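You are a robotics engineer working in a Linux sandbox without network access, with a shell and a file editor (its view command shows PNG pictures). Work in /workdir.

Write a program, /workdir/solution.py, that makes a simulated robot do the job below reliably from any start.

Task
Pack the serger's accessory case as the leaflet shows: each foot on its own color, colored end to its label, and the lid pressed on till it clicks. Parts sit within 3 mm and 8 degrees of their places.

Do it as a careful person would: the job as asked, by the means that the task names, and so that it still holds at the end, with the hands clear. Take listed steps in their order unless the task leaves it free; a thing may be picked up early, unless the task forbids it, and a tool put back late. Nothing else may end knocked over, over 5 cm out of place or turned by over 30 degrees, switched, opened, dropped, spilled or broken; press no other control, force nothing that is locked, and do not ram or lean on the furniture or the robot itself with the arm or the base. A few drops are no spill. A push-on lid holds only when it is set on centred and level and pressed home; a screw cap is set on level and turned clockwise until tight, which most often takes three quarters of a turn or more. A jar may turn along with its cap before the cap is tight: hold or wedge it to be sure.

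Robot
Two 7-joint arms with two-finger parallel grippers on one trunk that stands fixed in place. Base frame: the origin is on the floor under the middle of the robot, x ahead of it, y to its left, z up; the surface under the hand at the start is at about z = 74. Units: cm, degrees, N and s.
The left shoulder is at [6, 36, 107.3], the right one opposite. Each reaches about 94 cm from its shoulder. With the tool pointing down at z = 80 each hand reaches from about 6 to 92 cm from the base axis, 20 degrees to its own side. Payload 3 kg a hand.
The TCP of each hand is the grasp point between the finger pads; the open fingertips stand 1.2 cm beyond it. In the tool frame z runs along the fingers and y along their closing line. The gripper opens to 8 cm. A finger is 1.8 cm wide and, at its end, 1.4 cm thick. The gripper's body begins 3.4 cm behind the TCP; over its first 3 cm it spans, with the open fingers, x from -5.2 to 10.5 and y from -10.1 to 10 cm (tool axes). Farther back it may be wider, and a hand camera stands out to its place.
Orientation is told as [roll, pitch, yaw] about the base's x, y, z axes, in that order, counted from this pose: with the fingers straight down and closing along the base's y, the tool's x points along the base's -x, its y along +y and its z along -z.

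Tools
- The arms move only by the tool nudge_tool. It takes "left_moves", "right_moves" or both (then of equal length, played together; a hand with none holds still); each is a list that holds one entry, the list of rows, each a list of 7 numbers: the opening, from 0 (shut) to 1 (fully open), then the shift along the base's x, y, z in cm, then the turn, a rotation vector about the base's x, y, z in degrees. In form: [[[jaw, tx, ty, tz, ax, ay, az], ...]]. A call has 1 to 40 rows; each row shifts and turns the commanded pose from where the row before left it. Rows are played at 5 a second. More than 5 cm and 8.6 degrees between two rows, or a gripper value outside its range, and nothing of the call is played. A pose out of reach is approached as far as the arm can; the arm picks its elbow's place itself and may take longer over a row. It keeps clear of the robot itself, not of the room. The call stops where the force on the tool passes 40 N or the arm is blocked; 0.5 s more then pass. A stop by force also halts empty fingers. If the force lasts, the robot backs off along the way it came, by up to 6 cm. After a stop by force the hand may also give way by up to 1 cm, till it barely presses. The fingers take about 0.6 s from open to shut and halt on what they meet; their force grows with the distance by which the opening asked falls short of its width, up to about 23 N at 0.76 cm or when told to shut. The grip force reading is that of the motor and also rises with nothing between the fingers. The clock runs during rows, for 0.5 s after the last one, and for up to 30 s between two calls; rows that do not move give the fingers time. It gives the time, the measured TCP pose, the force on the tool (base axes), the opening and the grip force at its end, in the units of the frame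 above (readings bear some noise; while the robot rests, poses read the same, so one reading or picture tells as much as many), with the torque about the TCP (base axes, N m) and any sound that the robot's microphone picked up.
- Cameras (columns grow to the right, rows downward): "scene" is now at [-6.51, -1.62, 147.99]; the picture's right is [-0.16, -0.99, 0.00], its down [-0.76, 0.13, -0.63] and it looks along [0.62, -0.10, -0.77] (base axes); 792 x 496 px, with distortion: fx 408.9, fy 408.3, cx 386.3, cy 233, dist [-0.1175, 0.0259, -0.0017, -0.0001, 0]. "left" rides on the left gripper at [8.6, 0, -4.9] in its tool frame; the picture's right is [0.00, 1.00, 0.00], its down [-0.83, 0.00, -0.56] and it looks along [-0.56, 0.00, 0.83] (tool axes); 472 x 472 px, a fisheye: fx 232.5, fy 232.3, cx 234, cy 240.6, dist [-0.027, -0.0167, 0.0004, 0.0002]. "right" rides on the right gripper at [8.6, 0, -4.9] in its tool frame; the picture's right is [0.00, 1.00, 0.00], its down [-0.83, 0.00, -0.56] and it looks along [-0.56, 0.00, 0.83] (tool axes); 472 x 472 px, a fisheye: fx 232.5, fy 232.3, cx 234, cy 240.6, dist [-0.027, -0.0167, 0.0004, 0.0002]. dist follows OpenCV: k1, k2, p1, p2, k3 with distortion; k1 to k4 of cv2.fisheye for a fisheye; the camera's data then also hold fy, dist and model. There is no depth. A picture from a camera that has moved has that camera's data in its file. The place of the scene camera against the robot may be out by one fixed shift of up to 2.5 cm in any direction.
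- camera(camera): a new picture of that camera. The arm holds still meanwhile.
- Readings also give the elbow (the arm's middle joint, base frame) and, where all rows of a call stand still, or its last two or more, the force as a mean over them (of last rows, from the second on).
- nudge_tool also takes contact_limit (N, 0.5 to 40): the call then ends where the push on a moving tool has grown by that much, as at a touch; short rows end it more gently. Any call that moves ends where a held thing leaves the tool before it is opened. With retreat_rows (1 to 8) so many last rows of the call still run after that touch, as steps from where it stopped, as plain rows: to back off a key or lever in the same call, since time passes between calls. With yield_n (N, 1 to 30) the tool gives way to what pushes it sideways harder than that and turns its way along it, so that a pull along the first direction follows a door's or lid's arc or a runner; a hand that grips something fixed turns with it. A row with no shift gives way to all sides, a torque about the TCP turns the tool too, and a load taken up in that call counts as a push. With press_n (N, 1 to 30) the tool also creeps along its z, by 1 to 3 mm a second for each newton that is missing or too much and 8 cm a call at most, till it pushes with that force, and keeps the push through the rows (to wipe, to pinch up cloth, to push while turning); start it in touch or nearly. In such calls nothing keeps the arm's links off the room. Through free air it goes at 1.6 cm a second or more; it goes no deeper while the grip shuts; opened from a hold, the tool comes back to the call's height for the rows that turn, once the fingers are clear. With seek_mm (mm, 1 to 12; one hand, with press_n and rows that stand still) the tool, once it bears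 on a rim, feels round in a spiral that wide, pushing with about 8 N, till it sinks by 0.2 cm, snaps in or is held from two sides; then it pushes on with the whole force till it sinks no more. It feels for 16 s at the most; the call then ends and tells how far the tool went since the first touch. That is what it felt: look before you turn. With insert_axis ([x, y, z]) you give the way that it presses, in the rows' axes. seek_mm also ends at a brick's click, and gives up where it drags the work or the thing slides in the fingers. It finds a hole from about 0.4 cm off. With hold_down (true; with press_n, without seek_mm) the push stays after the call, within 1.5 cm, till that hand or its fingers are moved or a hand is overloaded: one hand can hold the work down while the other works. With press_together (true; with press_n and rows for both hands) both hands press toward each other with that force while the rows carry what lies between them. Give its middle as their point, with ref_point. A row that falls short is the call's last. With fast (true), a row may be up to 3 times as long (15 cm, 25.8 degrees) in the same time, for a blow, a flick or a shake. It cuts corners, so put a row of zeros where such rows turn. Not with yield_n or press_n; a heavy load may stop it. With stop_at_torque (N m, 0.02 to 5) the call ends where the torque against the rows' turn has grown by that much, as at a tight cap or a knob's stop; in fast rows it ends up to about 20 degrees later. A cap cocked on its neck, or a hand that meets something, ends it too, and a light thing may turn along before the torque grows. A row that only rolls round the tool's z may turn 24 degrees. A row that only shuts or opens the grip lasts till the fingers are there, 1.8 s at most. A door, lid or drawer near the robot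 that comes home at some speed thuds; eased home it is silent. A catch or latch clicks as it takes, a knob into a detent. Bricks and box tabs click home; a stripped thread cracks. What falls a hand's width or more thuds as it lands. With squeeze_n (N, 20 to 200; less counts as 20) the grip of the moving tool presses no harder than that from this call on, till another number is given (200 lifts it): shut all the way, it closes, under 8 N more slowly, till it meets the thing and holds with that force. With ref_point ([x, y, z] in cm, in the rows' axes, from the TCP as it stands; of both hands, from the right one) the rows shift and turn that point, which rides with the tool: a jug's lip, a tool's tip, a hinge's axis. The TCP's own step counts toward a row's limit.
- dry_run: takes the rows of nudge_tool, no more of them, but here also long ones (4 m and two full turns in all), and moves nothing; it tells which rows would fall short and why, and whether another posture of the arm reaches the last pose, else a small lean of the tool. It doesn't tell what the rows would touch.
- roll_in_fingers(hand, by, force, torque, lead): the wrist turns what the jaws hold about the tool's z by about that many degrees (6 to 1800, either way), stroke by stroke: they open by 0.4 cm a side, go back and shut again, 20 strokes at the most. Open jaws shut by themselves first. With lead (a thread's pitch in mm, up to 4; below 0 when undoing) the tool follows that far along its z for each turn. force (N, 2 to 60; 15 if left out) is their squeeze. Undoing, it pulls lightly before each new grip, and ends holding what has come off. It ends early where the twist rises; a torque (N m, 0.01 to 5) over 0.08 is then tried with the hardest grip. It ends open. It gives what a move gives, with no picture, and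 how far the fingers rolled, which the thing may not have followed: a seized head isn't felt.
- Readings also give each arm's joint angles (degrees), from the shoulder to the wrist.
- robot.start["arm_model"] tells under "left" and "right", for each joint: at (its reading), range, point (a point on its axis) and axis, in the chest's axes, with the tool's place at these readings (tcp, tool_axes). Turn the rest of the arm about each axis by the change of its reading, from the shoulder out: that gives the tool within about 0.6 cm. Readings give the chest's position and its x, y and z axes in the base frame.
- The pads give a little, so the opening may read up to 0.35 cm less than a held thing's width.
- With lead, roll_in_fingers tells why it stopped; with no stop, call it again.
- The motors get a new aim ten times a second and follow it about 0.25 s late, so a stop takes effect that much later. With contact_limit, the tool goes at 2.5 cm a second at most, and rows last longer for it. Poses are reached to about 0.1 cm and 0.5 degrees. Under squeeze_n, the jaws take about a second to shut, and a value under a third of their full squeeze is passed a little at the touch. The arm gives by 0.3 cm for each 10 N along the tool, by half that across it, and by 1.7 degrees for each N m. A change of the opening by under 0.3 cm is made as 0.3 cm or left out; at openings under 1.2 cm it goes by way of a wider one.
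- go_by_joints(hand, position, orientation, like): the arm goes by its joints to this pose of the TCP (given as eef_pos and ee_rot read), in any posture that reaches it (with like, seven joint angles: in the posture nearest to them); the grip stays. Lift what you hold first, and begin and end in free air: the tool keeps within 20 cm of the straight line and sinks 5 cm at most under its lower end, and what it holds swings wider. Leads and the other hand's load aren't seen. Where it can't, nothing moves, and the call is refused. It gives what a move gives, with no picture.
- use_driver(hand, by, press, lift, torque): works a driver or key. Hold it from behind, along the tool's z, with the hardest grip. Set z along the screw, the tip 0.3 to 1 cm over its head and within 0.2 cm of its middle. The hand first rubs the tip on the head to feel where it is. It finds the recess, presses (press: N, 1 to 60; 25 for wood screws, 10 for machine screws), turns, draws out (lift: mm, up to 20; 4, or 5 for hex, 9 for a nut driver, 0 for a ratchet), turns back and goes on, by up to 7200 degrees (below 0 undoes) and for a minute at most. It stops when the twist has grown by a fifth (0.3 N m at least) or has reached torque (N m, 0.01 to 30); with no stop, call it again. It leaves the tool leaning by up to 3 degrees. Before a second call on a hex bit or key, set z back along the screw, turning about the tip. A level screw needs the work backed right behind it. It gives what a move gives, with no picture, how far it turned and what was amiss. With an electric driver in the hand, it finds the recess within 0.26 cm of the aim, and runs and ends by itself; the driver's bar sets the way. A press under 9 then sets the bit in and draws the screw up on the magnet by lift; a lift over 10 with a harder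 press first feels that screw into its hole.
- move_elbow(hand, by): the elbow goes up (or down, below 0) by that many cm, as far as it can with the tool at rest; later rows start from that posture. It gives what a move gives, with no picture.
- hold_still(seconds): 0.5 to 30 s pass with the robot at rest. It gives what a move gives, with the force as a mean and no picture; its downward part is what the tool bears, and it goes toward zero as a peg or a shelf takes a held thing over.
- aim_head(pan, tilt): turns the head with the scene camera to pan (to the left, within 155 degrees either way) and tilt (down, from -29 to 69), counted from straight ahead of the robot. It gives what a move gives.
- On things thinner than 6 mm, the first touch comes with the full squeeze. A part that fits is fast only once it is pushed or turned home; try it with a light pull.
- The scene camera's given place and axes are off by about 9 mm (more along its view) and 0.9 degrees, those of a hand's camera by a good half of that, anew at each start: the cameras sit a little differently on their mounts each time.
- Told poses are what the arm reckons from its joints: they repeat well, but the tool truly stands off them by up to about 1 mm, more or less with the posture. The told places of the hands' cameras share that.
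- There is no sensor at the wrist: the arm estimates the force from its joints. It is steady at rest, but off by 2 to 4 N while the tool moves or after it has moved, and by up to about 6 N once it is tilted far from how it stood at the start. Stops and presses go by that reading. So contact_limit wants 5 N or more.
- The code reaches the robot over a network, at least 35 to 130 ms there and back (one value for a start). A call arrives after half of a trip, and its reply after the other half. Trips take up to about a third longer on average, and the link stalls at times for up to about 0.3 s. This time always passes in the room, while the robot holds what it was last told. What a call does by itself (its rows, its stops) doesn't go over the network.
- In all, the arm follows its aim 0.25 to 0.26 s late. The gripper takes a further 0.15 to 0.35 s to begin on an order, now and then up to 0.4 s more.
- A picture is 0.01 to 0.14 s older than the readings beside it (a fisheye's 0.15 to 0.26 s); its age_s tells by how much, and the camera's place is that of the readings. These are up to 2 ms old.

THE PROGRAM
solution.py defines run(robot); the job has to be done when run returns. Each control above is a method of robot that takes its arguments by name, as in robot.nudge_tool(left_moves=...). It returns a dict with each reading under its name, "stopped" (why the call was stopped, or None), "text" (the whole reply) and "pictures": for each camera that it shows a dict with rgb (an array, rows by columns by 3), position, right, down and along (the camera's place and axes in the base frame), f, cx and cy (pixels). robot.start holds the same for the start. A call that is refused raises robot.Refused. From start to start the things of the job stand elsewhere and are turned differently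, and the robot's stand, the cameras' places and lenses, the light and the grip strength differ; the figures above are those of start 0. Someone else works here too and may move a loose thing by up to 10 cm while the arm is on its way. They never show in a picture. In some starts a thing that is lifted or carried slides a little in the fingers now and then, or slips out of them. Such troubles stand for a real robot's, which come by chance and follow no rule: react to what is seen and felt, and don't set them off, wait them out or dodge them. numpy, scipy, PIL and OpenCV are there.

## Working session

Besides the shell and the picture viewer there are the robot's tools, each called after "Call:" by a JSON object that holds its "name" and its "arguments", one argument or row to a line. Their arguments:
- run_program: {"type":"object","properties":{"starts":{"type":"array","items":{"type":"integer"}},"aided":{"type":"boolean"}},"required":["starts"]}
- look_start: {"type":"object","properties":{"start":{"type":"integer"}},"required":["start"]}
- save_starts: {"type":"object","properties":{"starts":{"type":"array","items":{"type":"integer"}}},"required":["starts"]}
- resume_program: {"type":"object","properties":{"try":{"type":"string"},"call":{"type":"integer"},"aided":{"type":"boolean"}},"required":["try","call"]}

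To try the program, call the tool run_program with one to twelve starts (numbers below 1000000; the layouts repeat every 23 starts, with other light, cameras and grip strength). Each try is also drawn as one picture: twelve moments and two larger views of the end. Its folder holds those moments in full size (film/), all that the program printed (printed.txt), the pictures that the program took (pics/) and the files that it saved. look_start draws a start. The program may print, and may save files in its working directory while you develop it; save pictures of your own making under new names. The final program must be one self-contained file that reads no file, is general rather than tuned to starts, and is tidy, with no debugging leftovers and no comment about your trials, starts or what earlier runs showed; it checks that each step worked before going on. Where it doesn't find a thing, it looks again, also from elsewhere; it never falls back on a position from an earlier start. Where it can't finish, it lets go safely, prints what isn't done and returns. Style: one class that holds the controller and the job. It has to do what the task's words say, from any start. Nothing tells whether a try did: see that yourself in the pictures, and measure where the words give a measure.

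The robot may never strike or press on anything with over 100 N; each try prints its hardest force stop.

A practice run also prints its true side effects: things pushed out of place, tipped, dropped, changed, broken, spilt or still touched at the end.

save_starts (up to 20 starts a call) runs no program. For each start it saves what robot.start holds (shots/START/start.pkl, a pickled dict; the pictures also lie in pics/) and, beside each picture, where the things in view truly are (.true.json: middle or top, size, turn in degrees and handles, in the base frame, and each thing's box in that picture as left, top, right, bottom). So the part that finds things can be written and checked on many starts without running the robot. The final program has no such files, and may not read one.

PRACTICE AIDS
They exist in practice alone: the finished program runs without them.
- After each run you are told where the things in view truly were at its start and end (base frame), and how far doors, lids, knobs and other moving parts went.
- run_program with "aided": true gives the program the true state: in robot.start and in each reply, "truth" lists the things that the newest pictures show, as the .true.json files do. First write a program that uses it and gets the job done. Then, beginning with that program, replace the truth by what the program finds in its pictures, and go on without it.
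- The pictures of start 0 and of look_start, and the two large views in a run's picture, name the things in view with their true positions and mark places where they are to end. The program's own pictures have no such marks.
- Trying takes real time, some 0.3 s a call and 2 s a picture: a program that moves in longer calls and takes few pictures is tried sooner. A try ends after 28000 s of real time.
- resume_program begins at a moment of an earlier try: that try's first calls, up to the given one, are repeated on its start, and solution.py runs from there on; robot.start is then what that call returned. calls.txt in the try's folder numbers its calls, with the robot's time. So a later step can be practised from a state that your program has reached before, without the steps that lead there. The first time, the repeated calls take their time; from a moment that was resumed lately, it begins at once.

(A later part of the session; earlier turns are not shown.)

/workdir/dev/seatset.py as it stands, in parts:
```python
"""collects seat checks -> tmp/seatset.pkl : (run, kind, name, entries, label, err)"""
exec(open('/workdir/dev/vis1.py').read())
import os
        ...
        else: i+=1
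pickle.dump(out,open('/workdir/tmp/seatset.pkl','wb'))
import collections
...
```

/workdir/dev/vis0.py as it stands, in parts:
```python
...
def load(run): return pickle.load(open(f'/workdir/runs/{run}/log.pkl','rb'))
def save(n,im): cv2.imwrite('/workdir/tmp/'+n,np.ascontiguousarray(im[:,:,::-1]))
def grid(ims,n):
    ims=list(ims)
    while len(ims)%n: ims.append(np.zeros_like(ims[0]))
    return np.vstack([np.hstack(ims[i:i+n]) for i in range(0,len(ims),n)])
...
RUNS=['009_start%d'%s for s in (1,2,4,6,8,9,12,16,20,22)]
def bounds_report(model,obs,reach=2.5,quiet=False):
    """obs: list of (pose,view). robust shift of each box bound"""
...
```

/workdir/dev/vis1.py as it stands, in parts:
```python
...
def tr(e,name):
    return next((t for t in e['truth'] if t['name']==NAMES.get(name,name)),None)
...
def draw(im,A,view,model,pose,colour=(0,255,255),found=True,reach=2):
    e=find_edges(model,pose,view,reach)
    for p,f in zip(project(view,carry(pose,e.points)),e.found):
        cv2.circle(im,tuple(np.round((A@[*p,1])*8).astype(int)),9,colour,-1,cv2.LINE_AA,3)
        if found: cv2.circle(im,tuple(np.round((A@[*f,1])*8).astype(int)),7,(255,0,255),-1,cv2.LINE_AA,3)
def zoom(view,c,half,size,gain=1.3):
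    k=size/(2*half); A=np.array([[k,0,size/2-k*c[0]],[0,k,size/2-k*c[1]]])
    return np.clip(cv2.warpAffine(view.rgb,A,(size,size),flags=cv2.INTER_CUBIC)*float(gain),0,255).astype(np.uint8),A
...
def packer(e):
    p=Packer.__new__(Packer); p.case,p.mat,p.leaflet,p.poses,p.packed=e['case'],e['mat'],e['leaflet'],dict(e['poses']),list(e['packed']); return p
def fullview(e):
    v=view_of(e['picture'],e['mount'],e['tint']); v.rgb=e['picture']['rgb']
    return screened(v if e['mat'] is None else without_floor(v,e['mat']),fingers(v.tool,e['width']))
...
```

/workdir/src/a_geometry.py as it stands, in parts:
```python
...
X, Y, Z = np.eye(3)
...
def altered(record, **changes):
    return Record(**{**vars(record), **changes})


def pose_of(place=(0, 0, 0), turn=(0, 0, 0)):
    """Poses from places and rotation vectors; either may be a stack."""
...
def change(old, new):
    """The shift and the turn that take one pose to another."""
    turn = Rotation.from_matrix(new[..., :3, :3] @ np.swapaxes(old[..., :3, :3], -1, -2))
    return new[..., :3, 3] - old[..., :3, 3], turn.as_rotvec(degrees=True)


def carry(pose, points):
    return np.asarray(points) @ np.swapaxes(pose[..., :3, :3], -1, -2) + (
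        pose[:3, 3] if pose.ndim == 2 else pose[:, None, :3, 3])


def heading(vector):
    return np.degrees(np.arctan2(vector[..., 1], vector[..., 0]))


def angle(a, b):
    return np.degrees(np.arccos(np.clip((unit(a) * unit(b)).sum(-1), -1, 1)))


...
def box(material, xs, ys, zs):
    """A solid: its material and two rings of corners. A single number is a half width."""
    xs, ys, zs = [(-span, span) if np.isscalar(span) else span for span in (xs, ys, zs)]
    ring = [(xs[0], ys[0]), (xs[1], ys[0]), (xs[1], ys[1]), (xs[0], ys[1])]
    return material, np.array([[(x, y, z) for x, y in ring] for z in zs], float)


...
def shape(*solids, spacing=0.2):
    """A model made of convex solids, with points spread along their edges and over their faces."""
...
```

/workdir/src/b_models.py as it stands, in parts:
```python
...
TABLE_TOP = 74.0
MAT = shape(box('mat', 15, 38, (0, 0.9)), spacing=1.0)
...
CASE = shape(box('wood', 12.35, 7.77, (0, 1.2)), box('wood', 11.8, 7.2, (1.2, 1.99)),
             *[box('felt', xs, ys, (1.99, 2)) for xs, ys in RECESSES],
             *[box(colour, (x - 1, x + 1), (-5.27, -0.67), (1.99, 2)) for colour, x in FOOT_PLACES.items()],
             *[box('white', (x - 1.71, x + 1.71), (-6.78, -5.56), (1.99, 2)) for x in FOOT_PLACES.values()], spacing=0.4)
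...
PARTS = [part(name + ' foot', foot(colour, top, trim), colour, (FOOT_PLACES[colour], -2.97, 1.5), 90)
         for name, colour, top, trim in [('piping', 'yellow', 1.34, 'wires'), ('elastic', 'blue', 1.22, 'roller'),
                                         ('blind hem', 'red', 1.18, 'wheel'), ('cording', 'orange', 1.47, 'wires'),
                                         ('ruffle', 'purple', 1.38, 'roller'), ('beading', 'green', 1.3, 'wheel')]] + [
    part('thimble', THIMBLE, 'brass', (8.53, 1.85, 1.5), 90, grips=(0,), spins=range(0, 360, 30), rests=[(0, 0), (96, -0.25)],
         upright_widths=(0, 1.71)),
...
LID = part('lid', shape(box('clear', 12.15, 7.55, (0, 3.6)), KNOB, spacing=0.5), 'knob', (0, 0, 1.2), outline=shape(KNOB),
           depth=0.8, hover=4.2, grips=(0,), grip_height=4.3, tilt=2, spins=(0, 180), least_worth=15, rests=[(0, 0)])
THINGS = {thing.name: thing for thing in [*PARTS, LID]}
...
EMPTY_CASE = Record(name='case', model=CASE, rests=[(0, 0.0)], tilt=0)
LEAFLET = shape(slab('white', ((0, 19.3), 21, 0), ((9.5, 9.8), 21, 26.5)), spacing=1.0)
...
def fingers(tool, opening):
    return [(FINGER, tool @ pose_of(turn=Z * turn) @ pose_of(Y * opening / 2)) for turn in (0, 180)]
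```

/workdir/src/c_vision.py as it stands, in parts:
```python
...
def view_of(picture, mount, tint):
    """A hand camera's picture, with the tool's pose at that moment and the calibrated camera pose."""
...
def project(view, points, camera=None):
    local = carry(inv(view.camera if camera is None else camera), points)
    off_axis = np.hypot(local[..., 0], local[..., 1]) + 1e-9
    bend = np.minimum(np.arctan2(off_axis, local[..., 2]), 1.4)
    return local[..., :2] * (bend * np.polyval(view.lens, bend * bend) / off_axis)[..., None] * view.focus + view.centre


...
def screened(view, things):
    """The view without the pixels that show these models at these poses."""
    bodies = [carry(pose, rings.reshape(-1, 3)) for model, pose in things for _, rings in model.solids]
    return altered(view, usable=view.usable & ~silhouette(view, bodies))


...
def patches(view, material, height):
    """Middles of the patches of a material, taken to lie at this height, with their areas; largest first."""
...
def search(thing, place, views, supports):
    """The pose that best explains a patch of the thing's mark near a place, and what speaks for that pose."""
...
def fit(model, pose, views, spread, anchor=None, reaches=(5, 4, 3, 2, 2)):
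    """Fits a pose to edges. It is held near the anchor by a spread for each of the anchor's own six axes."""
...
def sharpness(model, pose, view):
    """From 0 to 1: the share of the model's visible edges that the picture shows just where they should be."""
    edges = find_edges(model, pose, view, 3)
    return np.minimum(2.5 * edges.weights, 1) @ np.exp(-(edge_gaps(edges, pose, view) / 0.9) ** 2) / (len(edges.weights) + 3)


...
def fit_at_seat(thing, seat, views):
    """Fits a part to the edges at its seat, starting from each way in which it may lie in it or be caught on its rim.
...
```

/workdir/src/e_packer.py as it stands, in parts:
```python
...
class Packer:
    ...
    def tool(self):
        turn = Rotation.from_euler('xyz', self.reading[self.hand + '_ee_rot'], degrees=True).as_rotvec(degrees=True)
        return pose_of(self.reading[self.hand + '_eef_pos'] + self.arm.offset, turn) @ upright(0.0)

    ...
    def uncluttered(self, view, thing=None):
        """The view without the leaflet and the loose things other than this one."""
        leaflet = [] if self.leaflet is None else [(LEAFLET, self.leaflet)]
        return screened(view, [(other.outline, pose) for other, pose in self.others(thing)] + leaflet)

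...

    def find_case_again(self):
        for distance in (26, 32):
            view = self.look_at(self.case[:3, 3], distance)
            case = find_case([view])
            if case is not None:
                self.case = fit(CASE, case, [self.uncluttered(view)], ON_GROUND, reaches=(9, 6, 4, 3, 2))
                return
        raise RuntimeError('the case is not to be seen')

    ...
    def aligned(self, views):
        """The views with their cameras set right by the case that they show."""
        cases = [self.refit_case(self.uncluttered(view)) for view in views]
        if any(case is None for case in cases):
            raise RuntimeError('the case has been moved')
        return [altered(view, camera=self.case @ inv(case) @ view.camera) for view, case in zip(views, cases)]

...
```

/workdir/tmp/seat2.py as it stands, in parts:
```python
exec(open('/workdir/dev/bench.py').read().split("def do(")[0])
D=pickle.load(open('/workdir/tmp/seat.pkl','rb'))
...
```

```bash
cd /workdir && cat > tmp/seat3.py <<'EOF'
exec(open('/workdir/dev/bench.py').read().split("def do(")[0])
D=pickle.load(open('/workdir/tmp/seatset.pkl','rb'))
def fits(thing,seat,views):
    model, above_rim = thing.model, thing.model.edges[:, 2] > thing.depth + 0.05
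    crown, tip = altered(model, edges=model.edges[above_rim], tangents=model.tangents[above_rim]), 14 / model.high[0]
    ways = [((0.35, 0, 0.25), -tip * Y), ((0.45, 0, 0.5), 0 * Y), ((0, 0.3, 0.3), 20 * X), ((0, 0.45, 0.5), 42 * X)]
    starts = [pose_of(np.multiply(shift, (side, side, 1)), side * turn) for shift, turn in ways for side in (1, -1)]
    poses = [fit(crown, seat @ start, views, (0.2, 0.2, 0.15, 5, 3, 3), reaches=(4, 3, 2, 2)) for start in [np.eye(4), *starts]]
    poses.append(fit(crown, seat, views, (0.12, 0.12, 0.03, .3, .3, 2), reaches=(3, 2, 2)))
    return [dict(s=[sharpness(crown,p,v) for v in views],miss=norm(carry(p, crown.edges) - carry(seat, crown.edges), axis=1).max(),d=np.r_[change(np.eye(4),inv(seat)@p)]) for p in poses]
def do(i):
    run,w,n,g,lab,err=D[i]; th=THINGS[n]; p=packer(g[0])
    try: views=p.aligned([fullview(e) for e in g])
    except RuntimeError: return []
    pix=[norm(project(v,(p.case@th.seat)[None,:3,3])[0]-v.centre) for v in views]
    out=[dict(i=i,run=run,w=w,n=n,lab=lab,err=err,call=g[0]['call'],pix=pix,f=fits(th,p.case@th.seat,views))]
    if w!='inspect' and i%2==0:
        for t in [t for t in PARTS if t.name not in p.packed and t is not th and norm((t.seat-th.seat)[:3,3])<7][:1]:
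            tt=next((x for e in g for x in e['truth'] if x['name']==t.name),None)
            if tt is None or norm(np.array(tt['centre'])-(p.case@t.seat)[:3,3])>5:
                out.append(dict(i=i,run=run,w=w,n=t.name,lab='empty',err=None,call=g[0]['call'],pix=pix,f=fits(t,p.case@t.seat,views)))
    return out
with Pool(2) as p: R=sum(p.map(do,range(len(D)),chunksize=8),[])
pickle.dump(R,open('/workdir/tmp/seat3.pkl','wb'))
EOF
time OMP_NUM_THREADS=1 python3 tmp/seat3.py; cat > tmp/seat4.py <<'EOF'
import pickle,numpy as np,collections
np.set_printoptions(precision=2,suppress=True,linewidth=200)
R=pickle.load(open('/workdir/tmp/seat3.pkl','rb'))
for r in R:
    S=np.array([np.mean(f['s']) for f in r['f']]); M=np.array([f['miss'] for f in r['f']])
    r['near']=S[M<.43].max() if (M<.43).any() else 0; r['far']=S[M>=.43].max() if (M>=.43).any() else 0; r['tight']=S[-1]; r['best']=S.max()
for w in ('close','inspect'):
  for lab in ('good','bad','empty'):
    r=[x for x in R if (x['w']=='inspect')==(w=='inspect') and x['lab']==lab]
    if not r: continue
    q=[0,2,5,10,25,50,75,90,95,98,100]
    print(w,lab,len(r)); print('   near-far ',np.percentile([x['near']-x['far'] for x in r],q)); print('   tight-best',np.percentile([x['tight']-x['best'] for x in r],q)); print('   tight    ',np.percentile([x['tight'] for x in r],q))
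print('bad'); 
for x in sorted([x for x in R if x['lab']=='bad'],key=lambda x:x['best']-x['tight'])[:14]: print(x['run'],x['call'],x['w'],x['n'],x['err'],'tight %.2f near %.2f far %.2f'%(x['tight'],x['near'],x['far']))
print('good close')
for x in sorted([x for x in R if x['lab']=='good' and x['w']!='inspect'],key=lambda x:x['near']-x['far'])[:10]: print(x['run'],x['call'],x['w'],x['n'],x['err'],'tight %.2f near %.2f far %.2f'%(x['tight'],x['near'],x['far']),np.array(x['pix']))
EOF
python3 tmp/seat4.py
```

```text
close good 202
   near-far  [-0.2   0.    0.01  0.04  0.07  0.11  0.16  0.24  0.28  0.29  0.34]
   tight-best [-0.3  -0.2  -0.17 -0.12 -0.08 -0.05 -0.03 -0.01  0.    0.    0.  ]
   tight     [0.3  0.35 0.39 0.42 0.46 0.51 0.59 0.67 0.72 0.75 0.78]
close bad 34
   near-far  [-0.36 -0.32 -0.29 -0.26 -0.22 -0.14 -0.08 -0.    0.06  0.16  0.21]
   tight-best [-0.37 -0.36 -0.32 -0.29 -0.28 -0.22 -0.14 -0.08 -0.06 -0.05 -0.04]
   tight     [0.2  0.21 0.23 0.24 0.3  0.32 0.36 0.42 0.47 0.53 0.53]
close empty 80
   near-far  [-0.34 -0.32 -0.29 -0.24 -0.16 -0.06 -0.03  0.    0.01  0.03  0.04]
   tight-best [-0.34 -0.32 -0.29 -0.25 -0.17 -0.11 -0.06 -0.04 -0.03 -0.02 -0.  ]
   tight     [0.14 0.15 0.17 0.18 0.2  0.23 0.25 0.29 0.31 0.32 0.36]
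inspect good 267
   near-far  [-0.19 -0.1  -0.06 -0.04  0.01  0.06  0.12  0.18  0.23  0.26  0.4 ]
   tight-best [-0.3  -0.19 -0.16 -0.14 -0.1  -0.06 -0.02 -0.01 -0.    0.    0.  ]
   tight     [0.29 0.33 0.36 0.38 0.42 0.48 0.55 0.62 0.66 0.71 0.76]
inspect bad 2
   near-far  [-0.02 -0.02 -0.02 -0.02 -0.02 -0.01 -0.01 -0.01 -0.01 -0.01 -0.01]
   tight-best [-0.07 -0.07 -0.07 -0.07 -0.06 -0.06 -0.06 -0.06 -0.06 -0.06 -0.06]
   tight     [0.22 0.23 0.23 0.24 0.27 0.31 0.35 0.38 0.39 0.39 0.4 ]
inspect empty 2
   near-far  [-0.06 -0.06 -0.06 -0.06 -0.05 -0.03 -0.02 -0.01 -0.01 -0.   -0.  ]
   tight-best [-0.09 -0.09 -0.09 -0.08 -0.08 -0.06 -0.05 -0.04 -0.03 -0.03 -0.03]
   tight     [0.31 0.31 0.31 0.31 0.31 0.31 0.31 0.31 0.31 0.31 0.31]
bad
017_start9 963 check_seat thimble [-0.45  0.03  0.1  76.  ] tight 0.30 near 0.33 far 0.34
017_start9 921 check_seat thimble [ 0.15  0.13  0.   79.  ] tight 0.43 near 0.48 far 0.46
018_start6 1325 inspect oil bottle [-0.67 -0.79  0.35  1.  ] tight 0.22 near 0.27 far 0.28
018_start0 436 attempt ruffle foot [0.27 0.1  0.23 7.  ] tight 0.30 near 0.31 far 0.36
018_start8 926 inspect cording foot [-0.04 -0.16  0.33 22.  ] tight 0.40 near 0.45 far 0.46
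017_start13 195 check_seat cording foot [ 0.07 -0.4   0.33 26.  ] tight 0.32 near 0.36 far 0.39
017_start1 95 check_seat piping foot [0.19 0.07 0.3  7.  ] tight 0.45 near 0.52 far 0.54
017_start10 293 check_seat cording foot [-0.03  0.3   0.33 25.  ] tight 0.40 near 0.40 far 0.51
017_start4 478 check_seat needle case [ 0.09  0.05  0.08 90.  ] tight 0.53 near 0.64 far 0.51
017_start7 223 check_seat blind hem foot [-0.73 -0.2   0.45  0.  ] tight 0.30 near 0.30 far 0.41
017_start9 1002 check_seat thimble [ 0.35  0.13  0.   76.  ] tight 0.35 near 0.49 far 0.49
017_start9 740 check_seat beading foot [-0.13  0.2   0.19 22.  ] tight 0.32 near 0.35 far 0.47
017_start4 388 check_seat needle case [ 0.09 -0.05  0.08 90.  ] tight 0.53 near 0.67 far 0.46
017_start11 108 check_seat elastic foot [0.57 0.   0.31 8.  ] tight 0.32 near 0.37 far 0.49
good close
018_start1 624 attempt looper brush [0.12 0.03 0.07 0.  ] tight 0.35 near 0.35 far 0.55 [16.4  13.82]
018_start2 460 attempt thimble [-0.1   0.06  0.    0.  ] tight 0.42 near 0.54 far 0.55 [ 9.09 12.65]
017_start4 312 check_seat thimble [-0.15  0.03  0.    0.  ] tight 0.58 near 0.65 far 0.67 [14.91 14.06]
018_start8 884 attempt oil bottle [-0.03 -0.1  -0.05  0.  ] tight 0.37 near 0.43 far 0.43 [16.07  8.33]
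018_start8 337 attempt thimble [-0.04  0.06  0.    0.  ] tight 0.46 near 0.47 far 0.47 [11.28  9.74]
018_start7 365 attempt needle inserter [-0.02  0.05 -0.    0.  ] tight 0.47 near 0.54 far 0.53 [3.89 6.32]
018_start4 206 attempt cording foot [-0.13  0.    0.03  0.  ] tight 0.46 near 0.50 far 0.49 [12.42 10.67]
017_start4 169 check_seat cording foot [-0.03  0.    0.03  0.  ] tight 0.64 near 0.65 far 0.64 [40.86]
018_start8 822 attempt ruffle foot [ 0.07 -0.    0.03  0.  ] tight 0.39 near 0.48 far 0.47 [21.72 22.13]
017_start10 801 check_seat thimble [ 0.05 -0.07  0.    0.  ] tight 0.47 near 0.55 far 0.53 [22.1  43.63]
real	1m43.294s
user	3m19.112s
sys	0m3.900s
```

```bash
cd /workdir && cat > tmp/seat5.py <<'EOF'
exec(open('/workdir/dev/vis1.py').read())
ims=[]
for run,call,name in eval(sys.argv[1]):
    L=load(run); i=next(i for i,e in enumerate(L) if e['call']==call); g=L[i:i+2]; th=THINGS[name]; p=packer(g[0])
    vs=[fullview(e) for e in g]; c0=p.case.copy(); views=p.aligned(vs); f=fit_at_seat(th,p.case@th.seat,views)
    print(run,call,np.r_[change(c0,p.case)],[np.r_[change(a.camera,b.camera)] for a,b in zip(vs,views)],np.r_[change(np.eye(4),inv(p.case@th.seat)@f.pose)],f.sharpness,f.miss)
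    for v in views:
        im,A=zoom(v,project(v,(p.case@th.seat)[None,:3,3])[0],150,600,1.4); draw(im,A,p.uncluttered(v),CASE,p.case,(0,255,0),False); draw(im,A,v,th.model,f.pose,found=False); ims.append(im)
save('ev.png',grid(ims,2))
EOF
OMP_NUM_THREADS=1 python3 tmp/seat5.py "[('018_start1',624,'looper brush'),('018_start2',460,'thimble')]"
```

```text
018_start1 624 [0.472 0.07  0.    0.    0.    0.041] [array([ 0.237, -0.181, -0.076,  0.981, -1.085,  0.027]), array([-0.245,  0.096, -0.047, -0.414, -1.067, -0.005])] [ 0.276  0.029 -0.315 -1.115 -0.014  0.312] 0.5454320139857793 0.4343258297588366
018_start2 460 [0.157 0.43  0.    0.    0.    0.135] [array([ 0.242,  0.446,  0.011, -0.114,  0.262,  0.136]), array([-0.138,  0.089,  0.333, -0.362, -0.564, -0.002])] [ -0.24   -0.393   0.252 -18.004   0.66   -0.023] 0.5526576115818642 0.5635377947249401
```

View /workdir/tmp/ev.png

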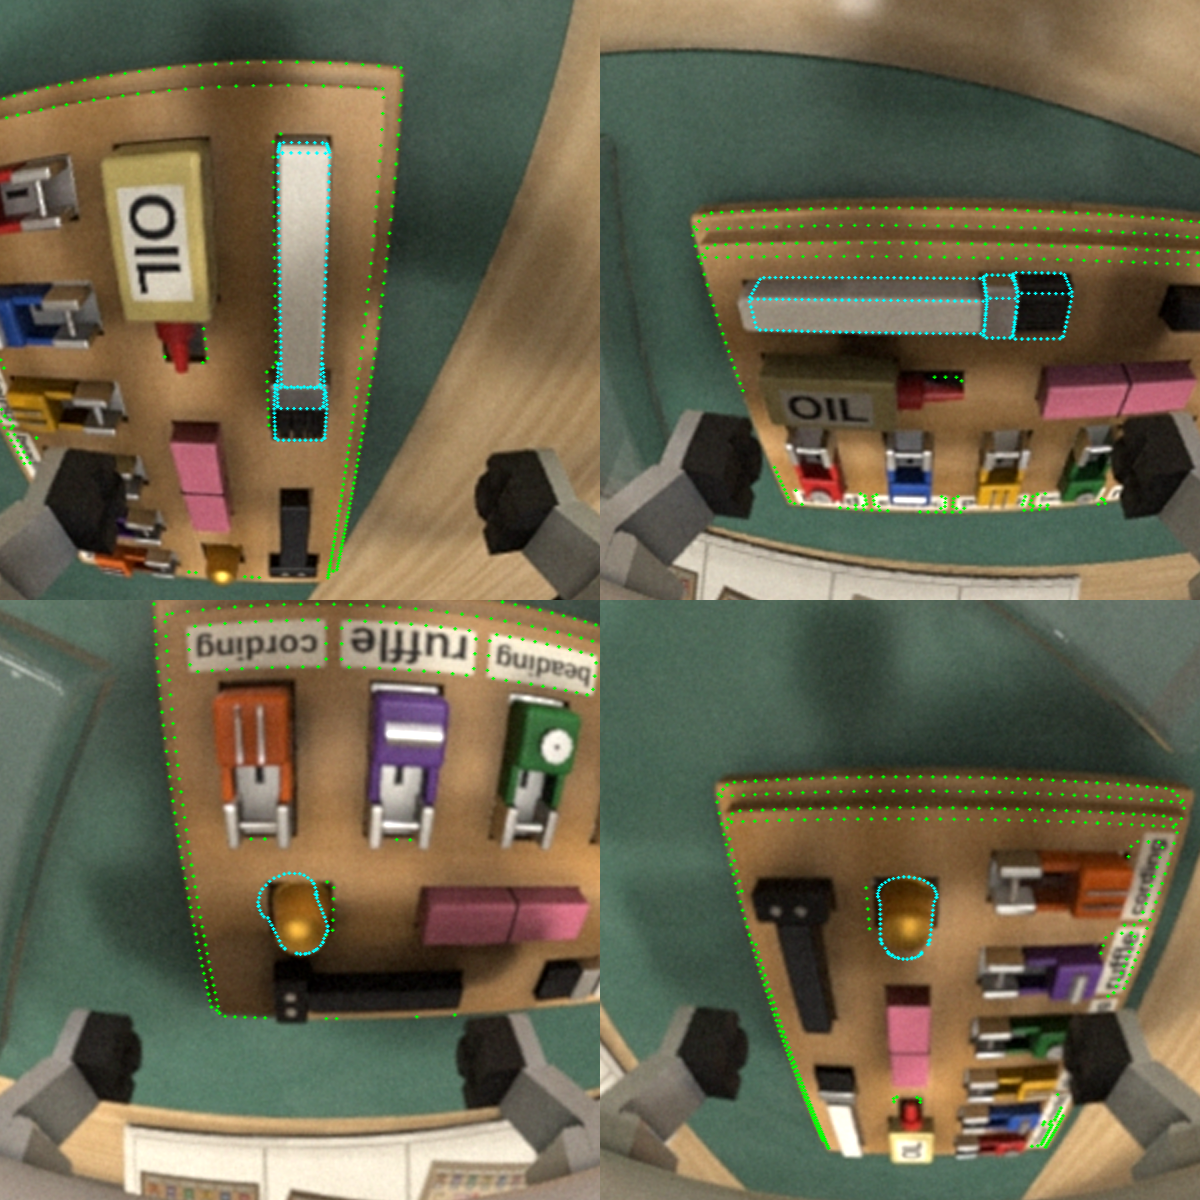

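```bash
cd /workdir && cat > tmp/case1.py <<'EOF'
exec(open('/workdir/dev/bench.py').read().split("def do(")[0])
from functools import lru_cache
@lru_cache(None)
def filled(names):
    return shape(*CASE.solids,*[(m,carry(THINGS[n].seat,r)) for n in names for m,r in THINGS[n].model.solids],spacing=0.4)
def do(run):
    L=load(run); out=[]
    for k,e in enumerate(L):
        w=e['where'][0]
        if w not in('attempt','inspect','measure_load') or (k%2 and e['thing']!='lid'): continue
        t=tr(e,'case'); p=packer(e); v=view_of(e['picture'],e['mount'],e['tint']); 
        if not t or t['tilt']: continue
        th=THINGS[e['thing']]
        v=screened(v,fingers(v.tool,e['width'])+([(th.outline,v.tool@e['held'])] if e['held'] is not None else []))
        u=p.uncluttered(v,th if e['held'] is not None else None)
        loose=screened(v,[(THINGS[n].outline,q) for n,q in p.poses.items() if n not in p.packed and not(n==th.name and e['held'] is not None)]+[(LEAFLET,p.leaflet)])
        F=filled(tuple(sorted(p.packed))); c0=p.case; S=(0.5,0.5,0.2,1,1,3); S2=(0.5,0.5,0.1,.4,.4,3)
        R={}
        R['old']=fit(CASE,c0,[u],S,reaches=(10,7,5,3,2,2))
        R['tight']=fit(CASE,c0,[u],S2,reaches=(10,7,5,3,2,2))
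        R['filled']=fit(F,c0,[loose],S2,reaches=(10,7,5,3,2,2))
        R['filled6']=fit(F,c0,[loose],S2,reaches=(6,4,3,2,2))
        R['best']=max([R['filled'],R['filled6']],key=lambda q:sharpness(F,q,loose))
        R['fine']=fit(CASE,R['best'],[u],S2,c0,reaches=(2,2))
        focus=(c0@th.seat)[:3,3] if w!='inspect' else c0[:3,3]
        out.append(dict(run=run,call=e['call'],w=w,hand=e['hand'],thing=th.name,n=len(p.packed),sharp=(sharpness(CASE,R['old'],u),sharpness(F,R['best'],loose)),
           e={k:np.r_[q[:2,3]-t['centre'][:2],q[2,3]-74.9,angle(q[:3,2],Z),(heading(q[:3,0])-t['yaw']+180)%360-180] for k,q in R.items()}))
    return out
if __name__=='__main__':
    with Pool(2) as p: R=sum(p.map(do,['018_start%d'%s for s in (0,1,2,3,4,5,7,8,10)]),[])
    pickle.dump(R,open('/workdir/tmp/case1.pkl','wb'))
    for sel,name in ((lambda r:r['n']<6,'early'),(lambda r:r['n']>=6 and r['thing']!='lid','late'),(lambda r:r['thing']=='lid','lid')):
        rs=[r for r in R if sel(r)]; print(name,len(rs),'sharp',np.percentile([r['sharp'] for r in rs],[0,5,50],axis=0).T.ravel())
        for k in R[0]['e']:
            med={(a,h):np.median([r['e'][k][:2] for r in R if r['run']==a and r['hand']==h],0) for a,h in {(r['run'],r['hand']) for r in R}}
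            d=[norm(r['e'][k][:2]-med[r['run'],r['hand']]) for r in rs]
            print('  %-8s'%k,np.percentile(d,[50,75,90,97,100]),'tilt',np.percentile([r['e'][k][3] for r in rs],[50,90,100]),'z',np.percentile([abs(r['e'][k][2]) for r in rs],[50,90,100]))
EOF
time OMP_NUM_THREADS=1 python3 tmp/case1.py
```

```text
early 82 sharp [0.634 0.679 0.764 0.553 0.564 0.681]
  old      [0.038 0.061 0.087 0.1   0.104] tilt [0.229 0.417 0.937] z [0.027 0.057 0.088]
  tight    [0.039 0.058 0.086 0.098 0.114] tilt [0.21  0.383 0.648] z [0.027 0.052 0.085]
  filled   [0.036 0.056 0.078 0.105 0.113] tilt [0.209 0.418 0.548] z [0.036 0.057 0.089]
  filled6  [0.036 0.056 0.078 0.105 0.116] tilt [0.212 0.419 0.545] z [0.035 0.057 0.088]
  best     [0.036 0.056 0.078 0.106 0.116] tilt [0.212 0.419 0.548] z [0.035 0.057 0.089]
  fine     [0.036 0.058 0.079 0.099 0.11 ] tilt [0.205 0.37  0.516] z [0.029 0.052 0.085]
late 150 sharp [0.382 0.439 0.654 0.482 0.504 0.56 ]
  old      [0.049 0.088 0.169 0.27  0.406] tilt [0.547 1.369 1.765] z [0.04  0.176 0.414]
  tight    [0.049 0.079 0.149 0.28  0.399] tilt [0.32  0.777 1.104] z [0.038 0.173 0.293]
  filled   [0.033 0.056 0.08  0.102 0.114] tilt [0.195 0.394 0.667] z [0.038 0.079 0.135]
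  filled6  [0.033 0.058 0.085 0.104 0.194] tilt [0.193 0.398 0.669] z [0.037 0.076 0.134]
  best     [0.033 0.057 0.079 0.102 0.114] tilt [0.196 0.393 0.669] z [0.037 0.078 0.135]
  fine     [0.034 0.058 0.083 0.104 0.119] tilt [0.198 0.404 0.654] z [0.028 0.078 0.113]
lid 4 sharp [0.412 0.412 0.427 0.51  0.514 0.539]
  old      [0.143 0.188 0.22  0.235 0.242] tilt [1.278 1.697 1.769] z [0.261 0.272 0.273]
  tight    [0.136 0.173 0.195 0.206 0.211] tilt [0.527 0.655 0.689] z [0.188 0.21  0.217]
  filled   [0.018 0.019 0.019 0.02  0.02 ] tilt [0.12  0.2   0.226] z [0.039 0.047 0.048]
  filled6  [0.017 0.018 0.018 0.019 0.019] tilt [0.122 0.209 0.236] z [0.038 0.048 0.05 ]
  best     [0.018 0.018 0.018 0.019 0.019] tilt [0.119 0.207 0.236] z [0.039 0.048 0.05 ]
  fine     [0.011 0.014 0.018 0.02  0.02 ] tilt [0.148 0.266 0.309] z [0.026 0.031 0.031]
real	1m38.312s
user	3m4.984s
sys	0m7.734s
```

```bash
cd /workdir
cat > tmp/case2.py <<'EOF'
exec(open('/workdir/tmp/case1.py').read().split("def do(")[0].replace("bench.py').read().split(\"def do(\")[0])","bench.py').read().split('def d'+'o(')[0])")) if False else None
exec(open('/workdir/dev/bench.py').read().split("def do(")[0])
from functools import lru_cache
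@lru_cache(None)
def filled(names):
    return shape(*CASE.solids,*[(m,carry(THINGS[n].seat,r)) for n in names for m,r in THINGS[n].model.solids],spacing=0.4)
def fc(model,views):
    results = [search(altered(EMPTY_CASE, mark=colour,model=model), place, [view], [(MAT, pose_of((*place[:2], TABLE_TOP)))])
               for view in views for colour in ('purple', 'blue', 'red')
               for place, area in patches(view, colour, TABLE_TOP + 2.9)[:4]
               if 1 < area < 20 and 30 < place[0] < 100 and abs(place[1]) < 40]
    return sorted(results,key=lambda r:-r[0])
def do(run):
    L=load(run); out=[]
    for e in [e for e in L if e['where'][0]=='find_case_again'][:4]:
        v=fullview(e); t=tr(e,'case'); line='%s %d n%d '%(run,e['call'],len(e['packed']))
        for m in (CASE,filled(tuple(sorted(e['packed'])))):
            t0=time.time(); r=fc(m,[v])
            line+=' | '+' '.join('%.0f(%.1f,%.0f)'%(w,norm(q[:2,3]-t['centre'][:2]),(heading(q[:3,0])-t['yaw']+180)%360-180) for w,q in r[:3])+' %.0fs'%(time.time()-t0)
        out.append(line)
    return '\n'.join(out)
with Pool(2) as p: print('\n'.join(p.map(do,['018_start%d'%s for s in (0,1,2,3,4,5,6,8)])))
EOF
time OMP_NUM_THREADS=1 python3 tmp/case2.py
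cat > tmp/lid1.py <<'EOF'
exec(open('/workdir/dev/vis1.py').read())
ims=[]
for run in ('018_start1','018_start3'):
    L=load(run); g=[e for e in L if e['thing']=='lid' and e['where'][0] in('approach','measure_load')]
    for e in g[:3]:
        t=tr(e,'lid'); v=fullview(e); pose=pose_of([*t['centre'][:2],74.9],Z*t['yaw'])
        im,A=zoom(v,project(v,carry(pose,Z[None]*4.6))[0],80,480,1.4); draw(im,A,v,LID.outline,pose,found=False); ims.append(im)
save('ev.png',grid(ims,3))
EOF
python3 tmp/lid1.py
```

```text
018_start0 447 n9  | -50(0.1,1) -50(0.1,1) -51(0.2,0) 4s | 5(0.1,1) 4(0.1,1) -161(14.0,-85) 6s
018_start0 449 n9  | -65(0.1,1) -66(0.1,1) -66(0.1,1) 3s | -10(0.1,1) -10(0.1,1) -174(14.1,-88) 5s
018_start0 451 n9  | -47(0.1,1) -47(0.1,1) -48(0.1,1) 3s | 6(0.1,1) 6(0.1,1) -145(8.7,-85) 5s
018_start0 453 n9  | -68(0.2,0) -68(0.2,1) -68(0.2,0) 4s | -11(0.2,1) -12(0.1,1) -177(12.1,-82) 5s
018_start1 628 n10  | 62(0.2,0) 62(0.2,0) 62(0.2,0) 4s | 124(0.3,0) 124(0.3,0) 120(0.2,-1) 6s
018_start1 734 n11  | -6(0.2,-1) -6(0.2,-1) -6(0.3,-1) 3s | 75(0.3,-0) 75(0.3,-0) 71(0.2,-1) 6s
018_start1 736 n11  | -16(0.3,-1) -16(0.3,-1) -16(0.3,-1) 4s | 60(0.3,-0) 60(0.3,-0) 60(0.3,-0) 6s
018_start1 738 n11  | -5(0.3,-1) -5(0.3,-1) -5(0.3,-1) 4s | 75(0.3,-0) 75(0.3,-0) 72(0.2,-1) 5s
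018_start2 468 n10  | 119(0.2,0) 119(0.1,0) 118(0.1,0) 6s | 183(0.1,0) 182(0.1,0) 182(0.1,0) 9s
018_start2 502 n10  | 15(0.3,1) 15(0.3,1) 15(0.3,1) 5s | 78(0.2,1) 78(0.2,1) 78(0.2,1) 7s
018_start3 261 n5  | 139(0.1,0) 139(0.1,0) 139(0.1,0) 4s | 148(0.1,0) 148(0.1,0) 147(0.1,0) 5s
018_start3 457 n11  | 95(0.3,-0) 95(0.3,-0) 95(0.3,-0) 4s | 161(0.3,-0) 161(0.3,-0) 161(0.3,-0) 6s
018_start4 175 n3  | 135(0.1,-1) 135(0.1,-1) 135(0.1,-1) 4s | 139(0.1,-1) 139(0.1,-1) 139(0.1,-1) 4s
018_start4 225 n4  | 205(0.1,-1) 205(0.1,-1) 205(0.1,-1) 3s | 211(0.1,-1) 211(0.1,-1) 211(0.1,-1) 3s
018_start4 289 n4  | 247(0.1,-0) 247(0.1,-0) 247(0.1,-0) 4s | 249(0.1,-0) 249(0.1,-0) 249(0.1,-0) 4s
018_start4 409 n6  | 216(0.1,-0) 216(0.1,-0) 216(0.1,-0) 3s | 224(0.2,-0) 224(0.2,-0) 224(0.2,-0) 4s
018_start5 566 n10  | 1(0.2,0) 1(0.2,0) 1(0.2,0) 5s | 74(0.2,0) 74(0.2,0) 74(0.2,0) 8s
018_start5 568 n10  | -11(0.2,-0) -11(0.2,-0) -11(0.2,-0) 4s | 60(0.1,-0) 60(0.1,0) 60(0.1,0) 6s
018_start5 570 n10  | -1(0.2,1) -1(0.2,1) -1(0.2,1) 5s | 71(0.2,0) 71(0.2,0) 71(0.2,0) 7s
018_start5 572 n10  | -12(0.2,-0) -12(0.2,-0) -12(0.2,-0) 4s | 59(0.1,-0) 59(0.1,0) 59(0.1,-0) 5s
018_start6 433 n8  | 115(0.2,0) 115(0.2,0) 115(0.2,0) 5s | 172(0.1,-0) 172(0.1,-0) 172(0.1,-0) 7s
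018_start6 442 n8  | 38(0.2,0) 37(0.2,0) 37(0.2,0) 4s | 92(0.1,-0) 92(0.1,-0) -97(15.0,-178) 5s
018_start6 471 n8  | 78(0.1,-0) 77(0.1,-0) 77(0.1,-0) 5s | 150(0.1,-0) 150(0.1,-0) 150(0.1,-0) 7s
018_start6 496 n8  | 105(0.2,-0) 105(0.2,-0) 105(0.2,-0) 5s | 164(0.2,-0) 164(0.2,-0) 164(0.2,-0) 7s
018_start8 484 n10  | 73(0.0,1) 73(0.0,1) 73(0.0,1) 4s | 125(0.1,1) 125(0.1,1) 125(0.1,1) 7s
018_start8 667 n9  | 171(0.1,0) 171(0.1,0) 171(0.1,0) 5s | 229(0.1,0) 229(0.1,0) 229(0.1,0) 7s
018_start8 781 n8  | 57(0.1,1) 57(0.1,1) 57(0.1,1) 7s | 88(0.1,1) 88(0.0,1) 88(0.1,1) 10s
real	2m25.935s
user	4m17.093s
sys	0m15.785s
```

View /workdir/tmp/ev.png

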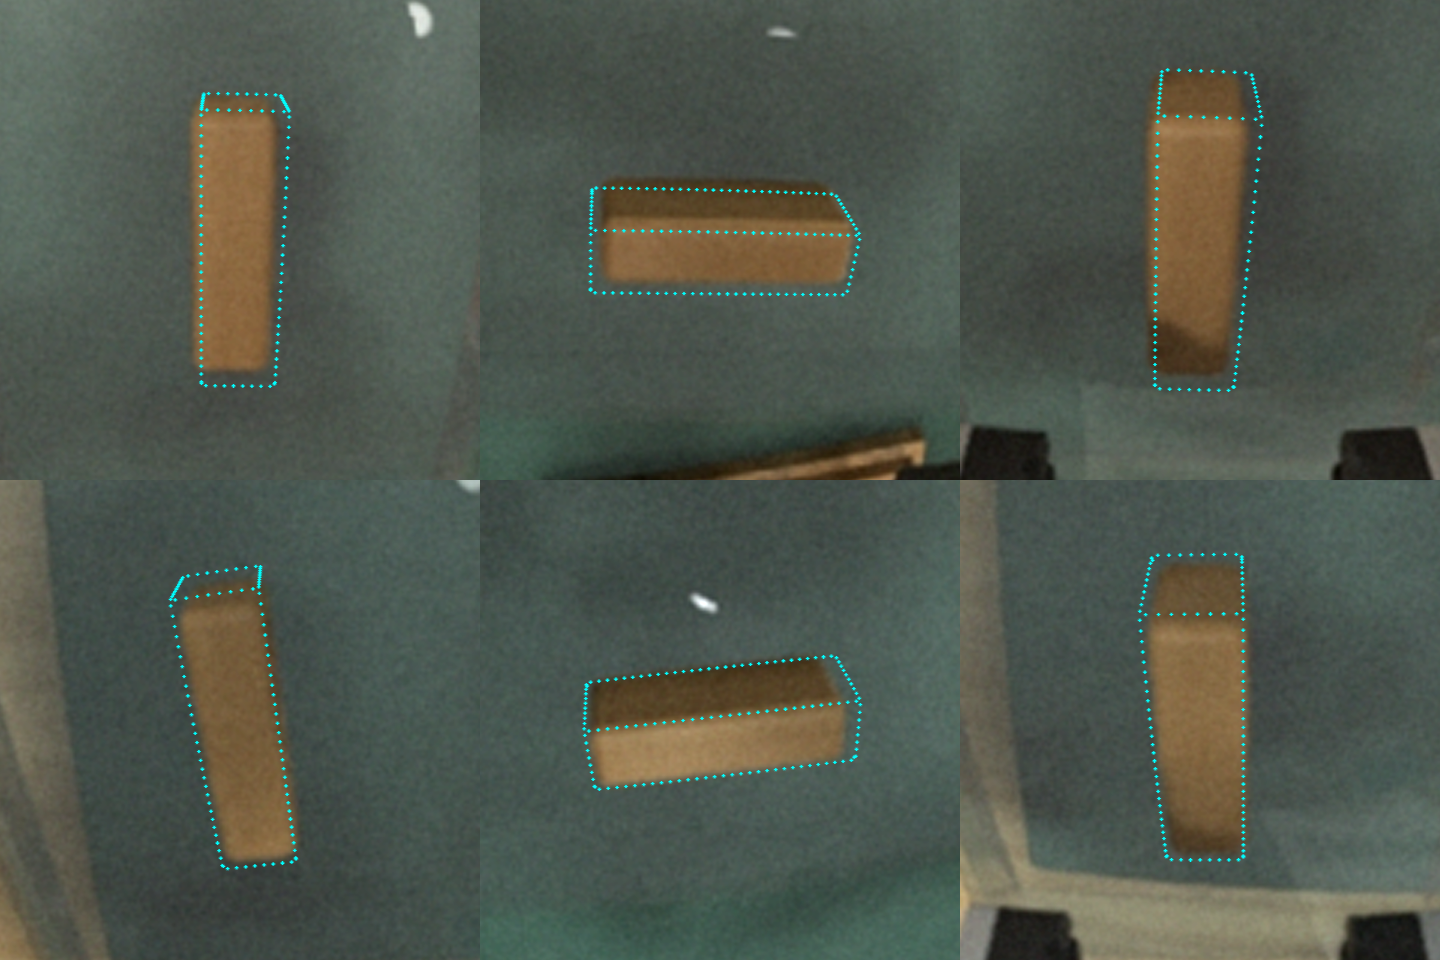

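```bash
cd /workdir && cat > tmp/lid2.py <<'EOF'
exec(open('/workdir/dev/vis1.py').read())
obs=[]
for s in (1,3,4,7):
    run='018_start%d'%s
    for e in load(run):
        if e['thing']=='lid' and e['where'][0]=='approach':
            t=tr(e,'lid')
            if t['tilt']==0: obs.append((run,e['call'],fullview(e),pose_of([*t['centre'][:2],74.9],Z*t['yaw'])))
for half,w,top in [(2.95,.79,5.6),(2.85,.79,5.6),(2.8,.76,5.6),(2.75,.76,5.6),(2.7,.76,5.6),(2.75,.76,5.5),(2.75,.72,5.55)]:
    m=shape(box('knob',half,w,(3.6,top))); E=[];S=[]
    for run,call,v,p in obs:
        qs=[fit(m,p@pose_of(X*d),[v],(.4,.4,.02,.1,.1,5)) for d in (-.3,0,.3)]
        E.append([(inv(p)@q)[0,3] for q in qs]); S.append(max(sharpness(m,q,v) for q in qs))
    E=np.array(E); print(half,w,top,'sharp %.2f'%np.mean(S),'spread %.3f'%np.ptp(E,axis=1).mean(),E[:,1].round(2))
m=shape(box('knob',2.78,.76,(3.6,5.58)))
bounds_report(m,[(fit(m,p,[v],(.4,.4,.02,.1,.1,5)),v) for _,_,v,p in obs],reach=3)
EOF
python3 tmp/lid2.py
```

```text
2.95 0.79 5.6 sharp 0.50 spread 0.642 [ 0.11  0.18  0.03 -0.19 -0.15  0.19  0.24 -0.16  0.18  0.29 -0.16  0.19]
2.85 0.79 5.6 sharp 0.49 spread 0.449 [-0.    0.08 -0.07 -0.09 -0.04  0.08  0.13 -0.06 -0.02  0.2  -0.06  0.06]
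2.8 0.76 5.6 sharp 0.55 spread 0.226 [-0.06  0.   -0.11 -0.04  0.    0.03  0.07  0.01 -0.09  0.17  0.01 -0.  ]
2.75 0.76 5.6 sharp 0.58 spread 0.184 [-0.21 -0.02 -0.18  0.02  0.09 -0.    0.    0.07 -0.09 -0.01  0.07  0.03]
2.7 0.76 5.6 sharp 0.61 spread 0.187 [-0.17 -0.07 -0.15  0.06  0.12 -0.03 -0.02  0.09 -0.05  0.01  0.1   0.04]
2.75 0.76 5.5 sharp 0.59 spread 0.143 [-0.14 -0.03 -0.11  0.08  0.1   0.06  0.02  0.06  0.01  0.03  0.08  0.09]
2.75 0.72 5.55 sharp 0.60 spread 0.117 [-0.16 -0.03 -0.15  0.06  0.11  0.    0.01  0.08 -0.05  0.    0.07  0.02]
knob     -2.78 ( -2.68)   2.78 (  2.75)  -0.76 ( -0.75)   0.76 (  0.74)   3.60 (  3.56)   5.58 (  5.57)
```

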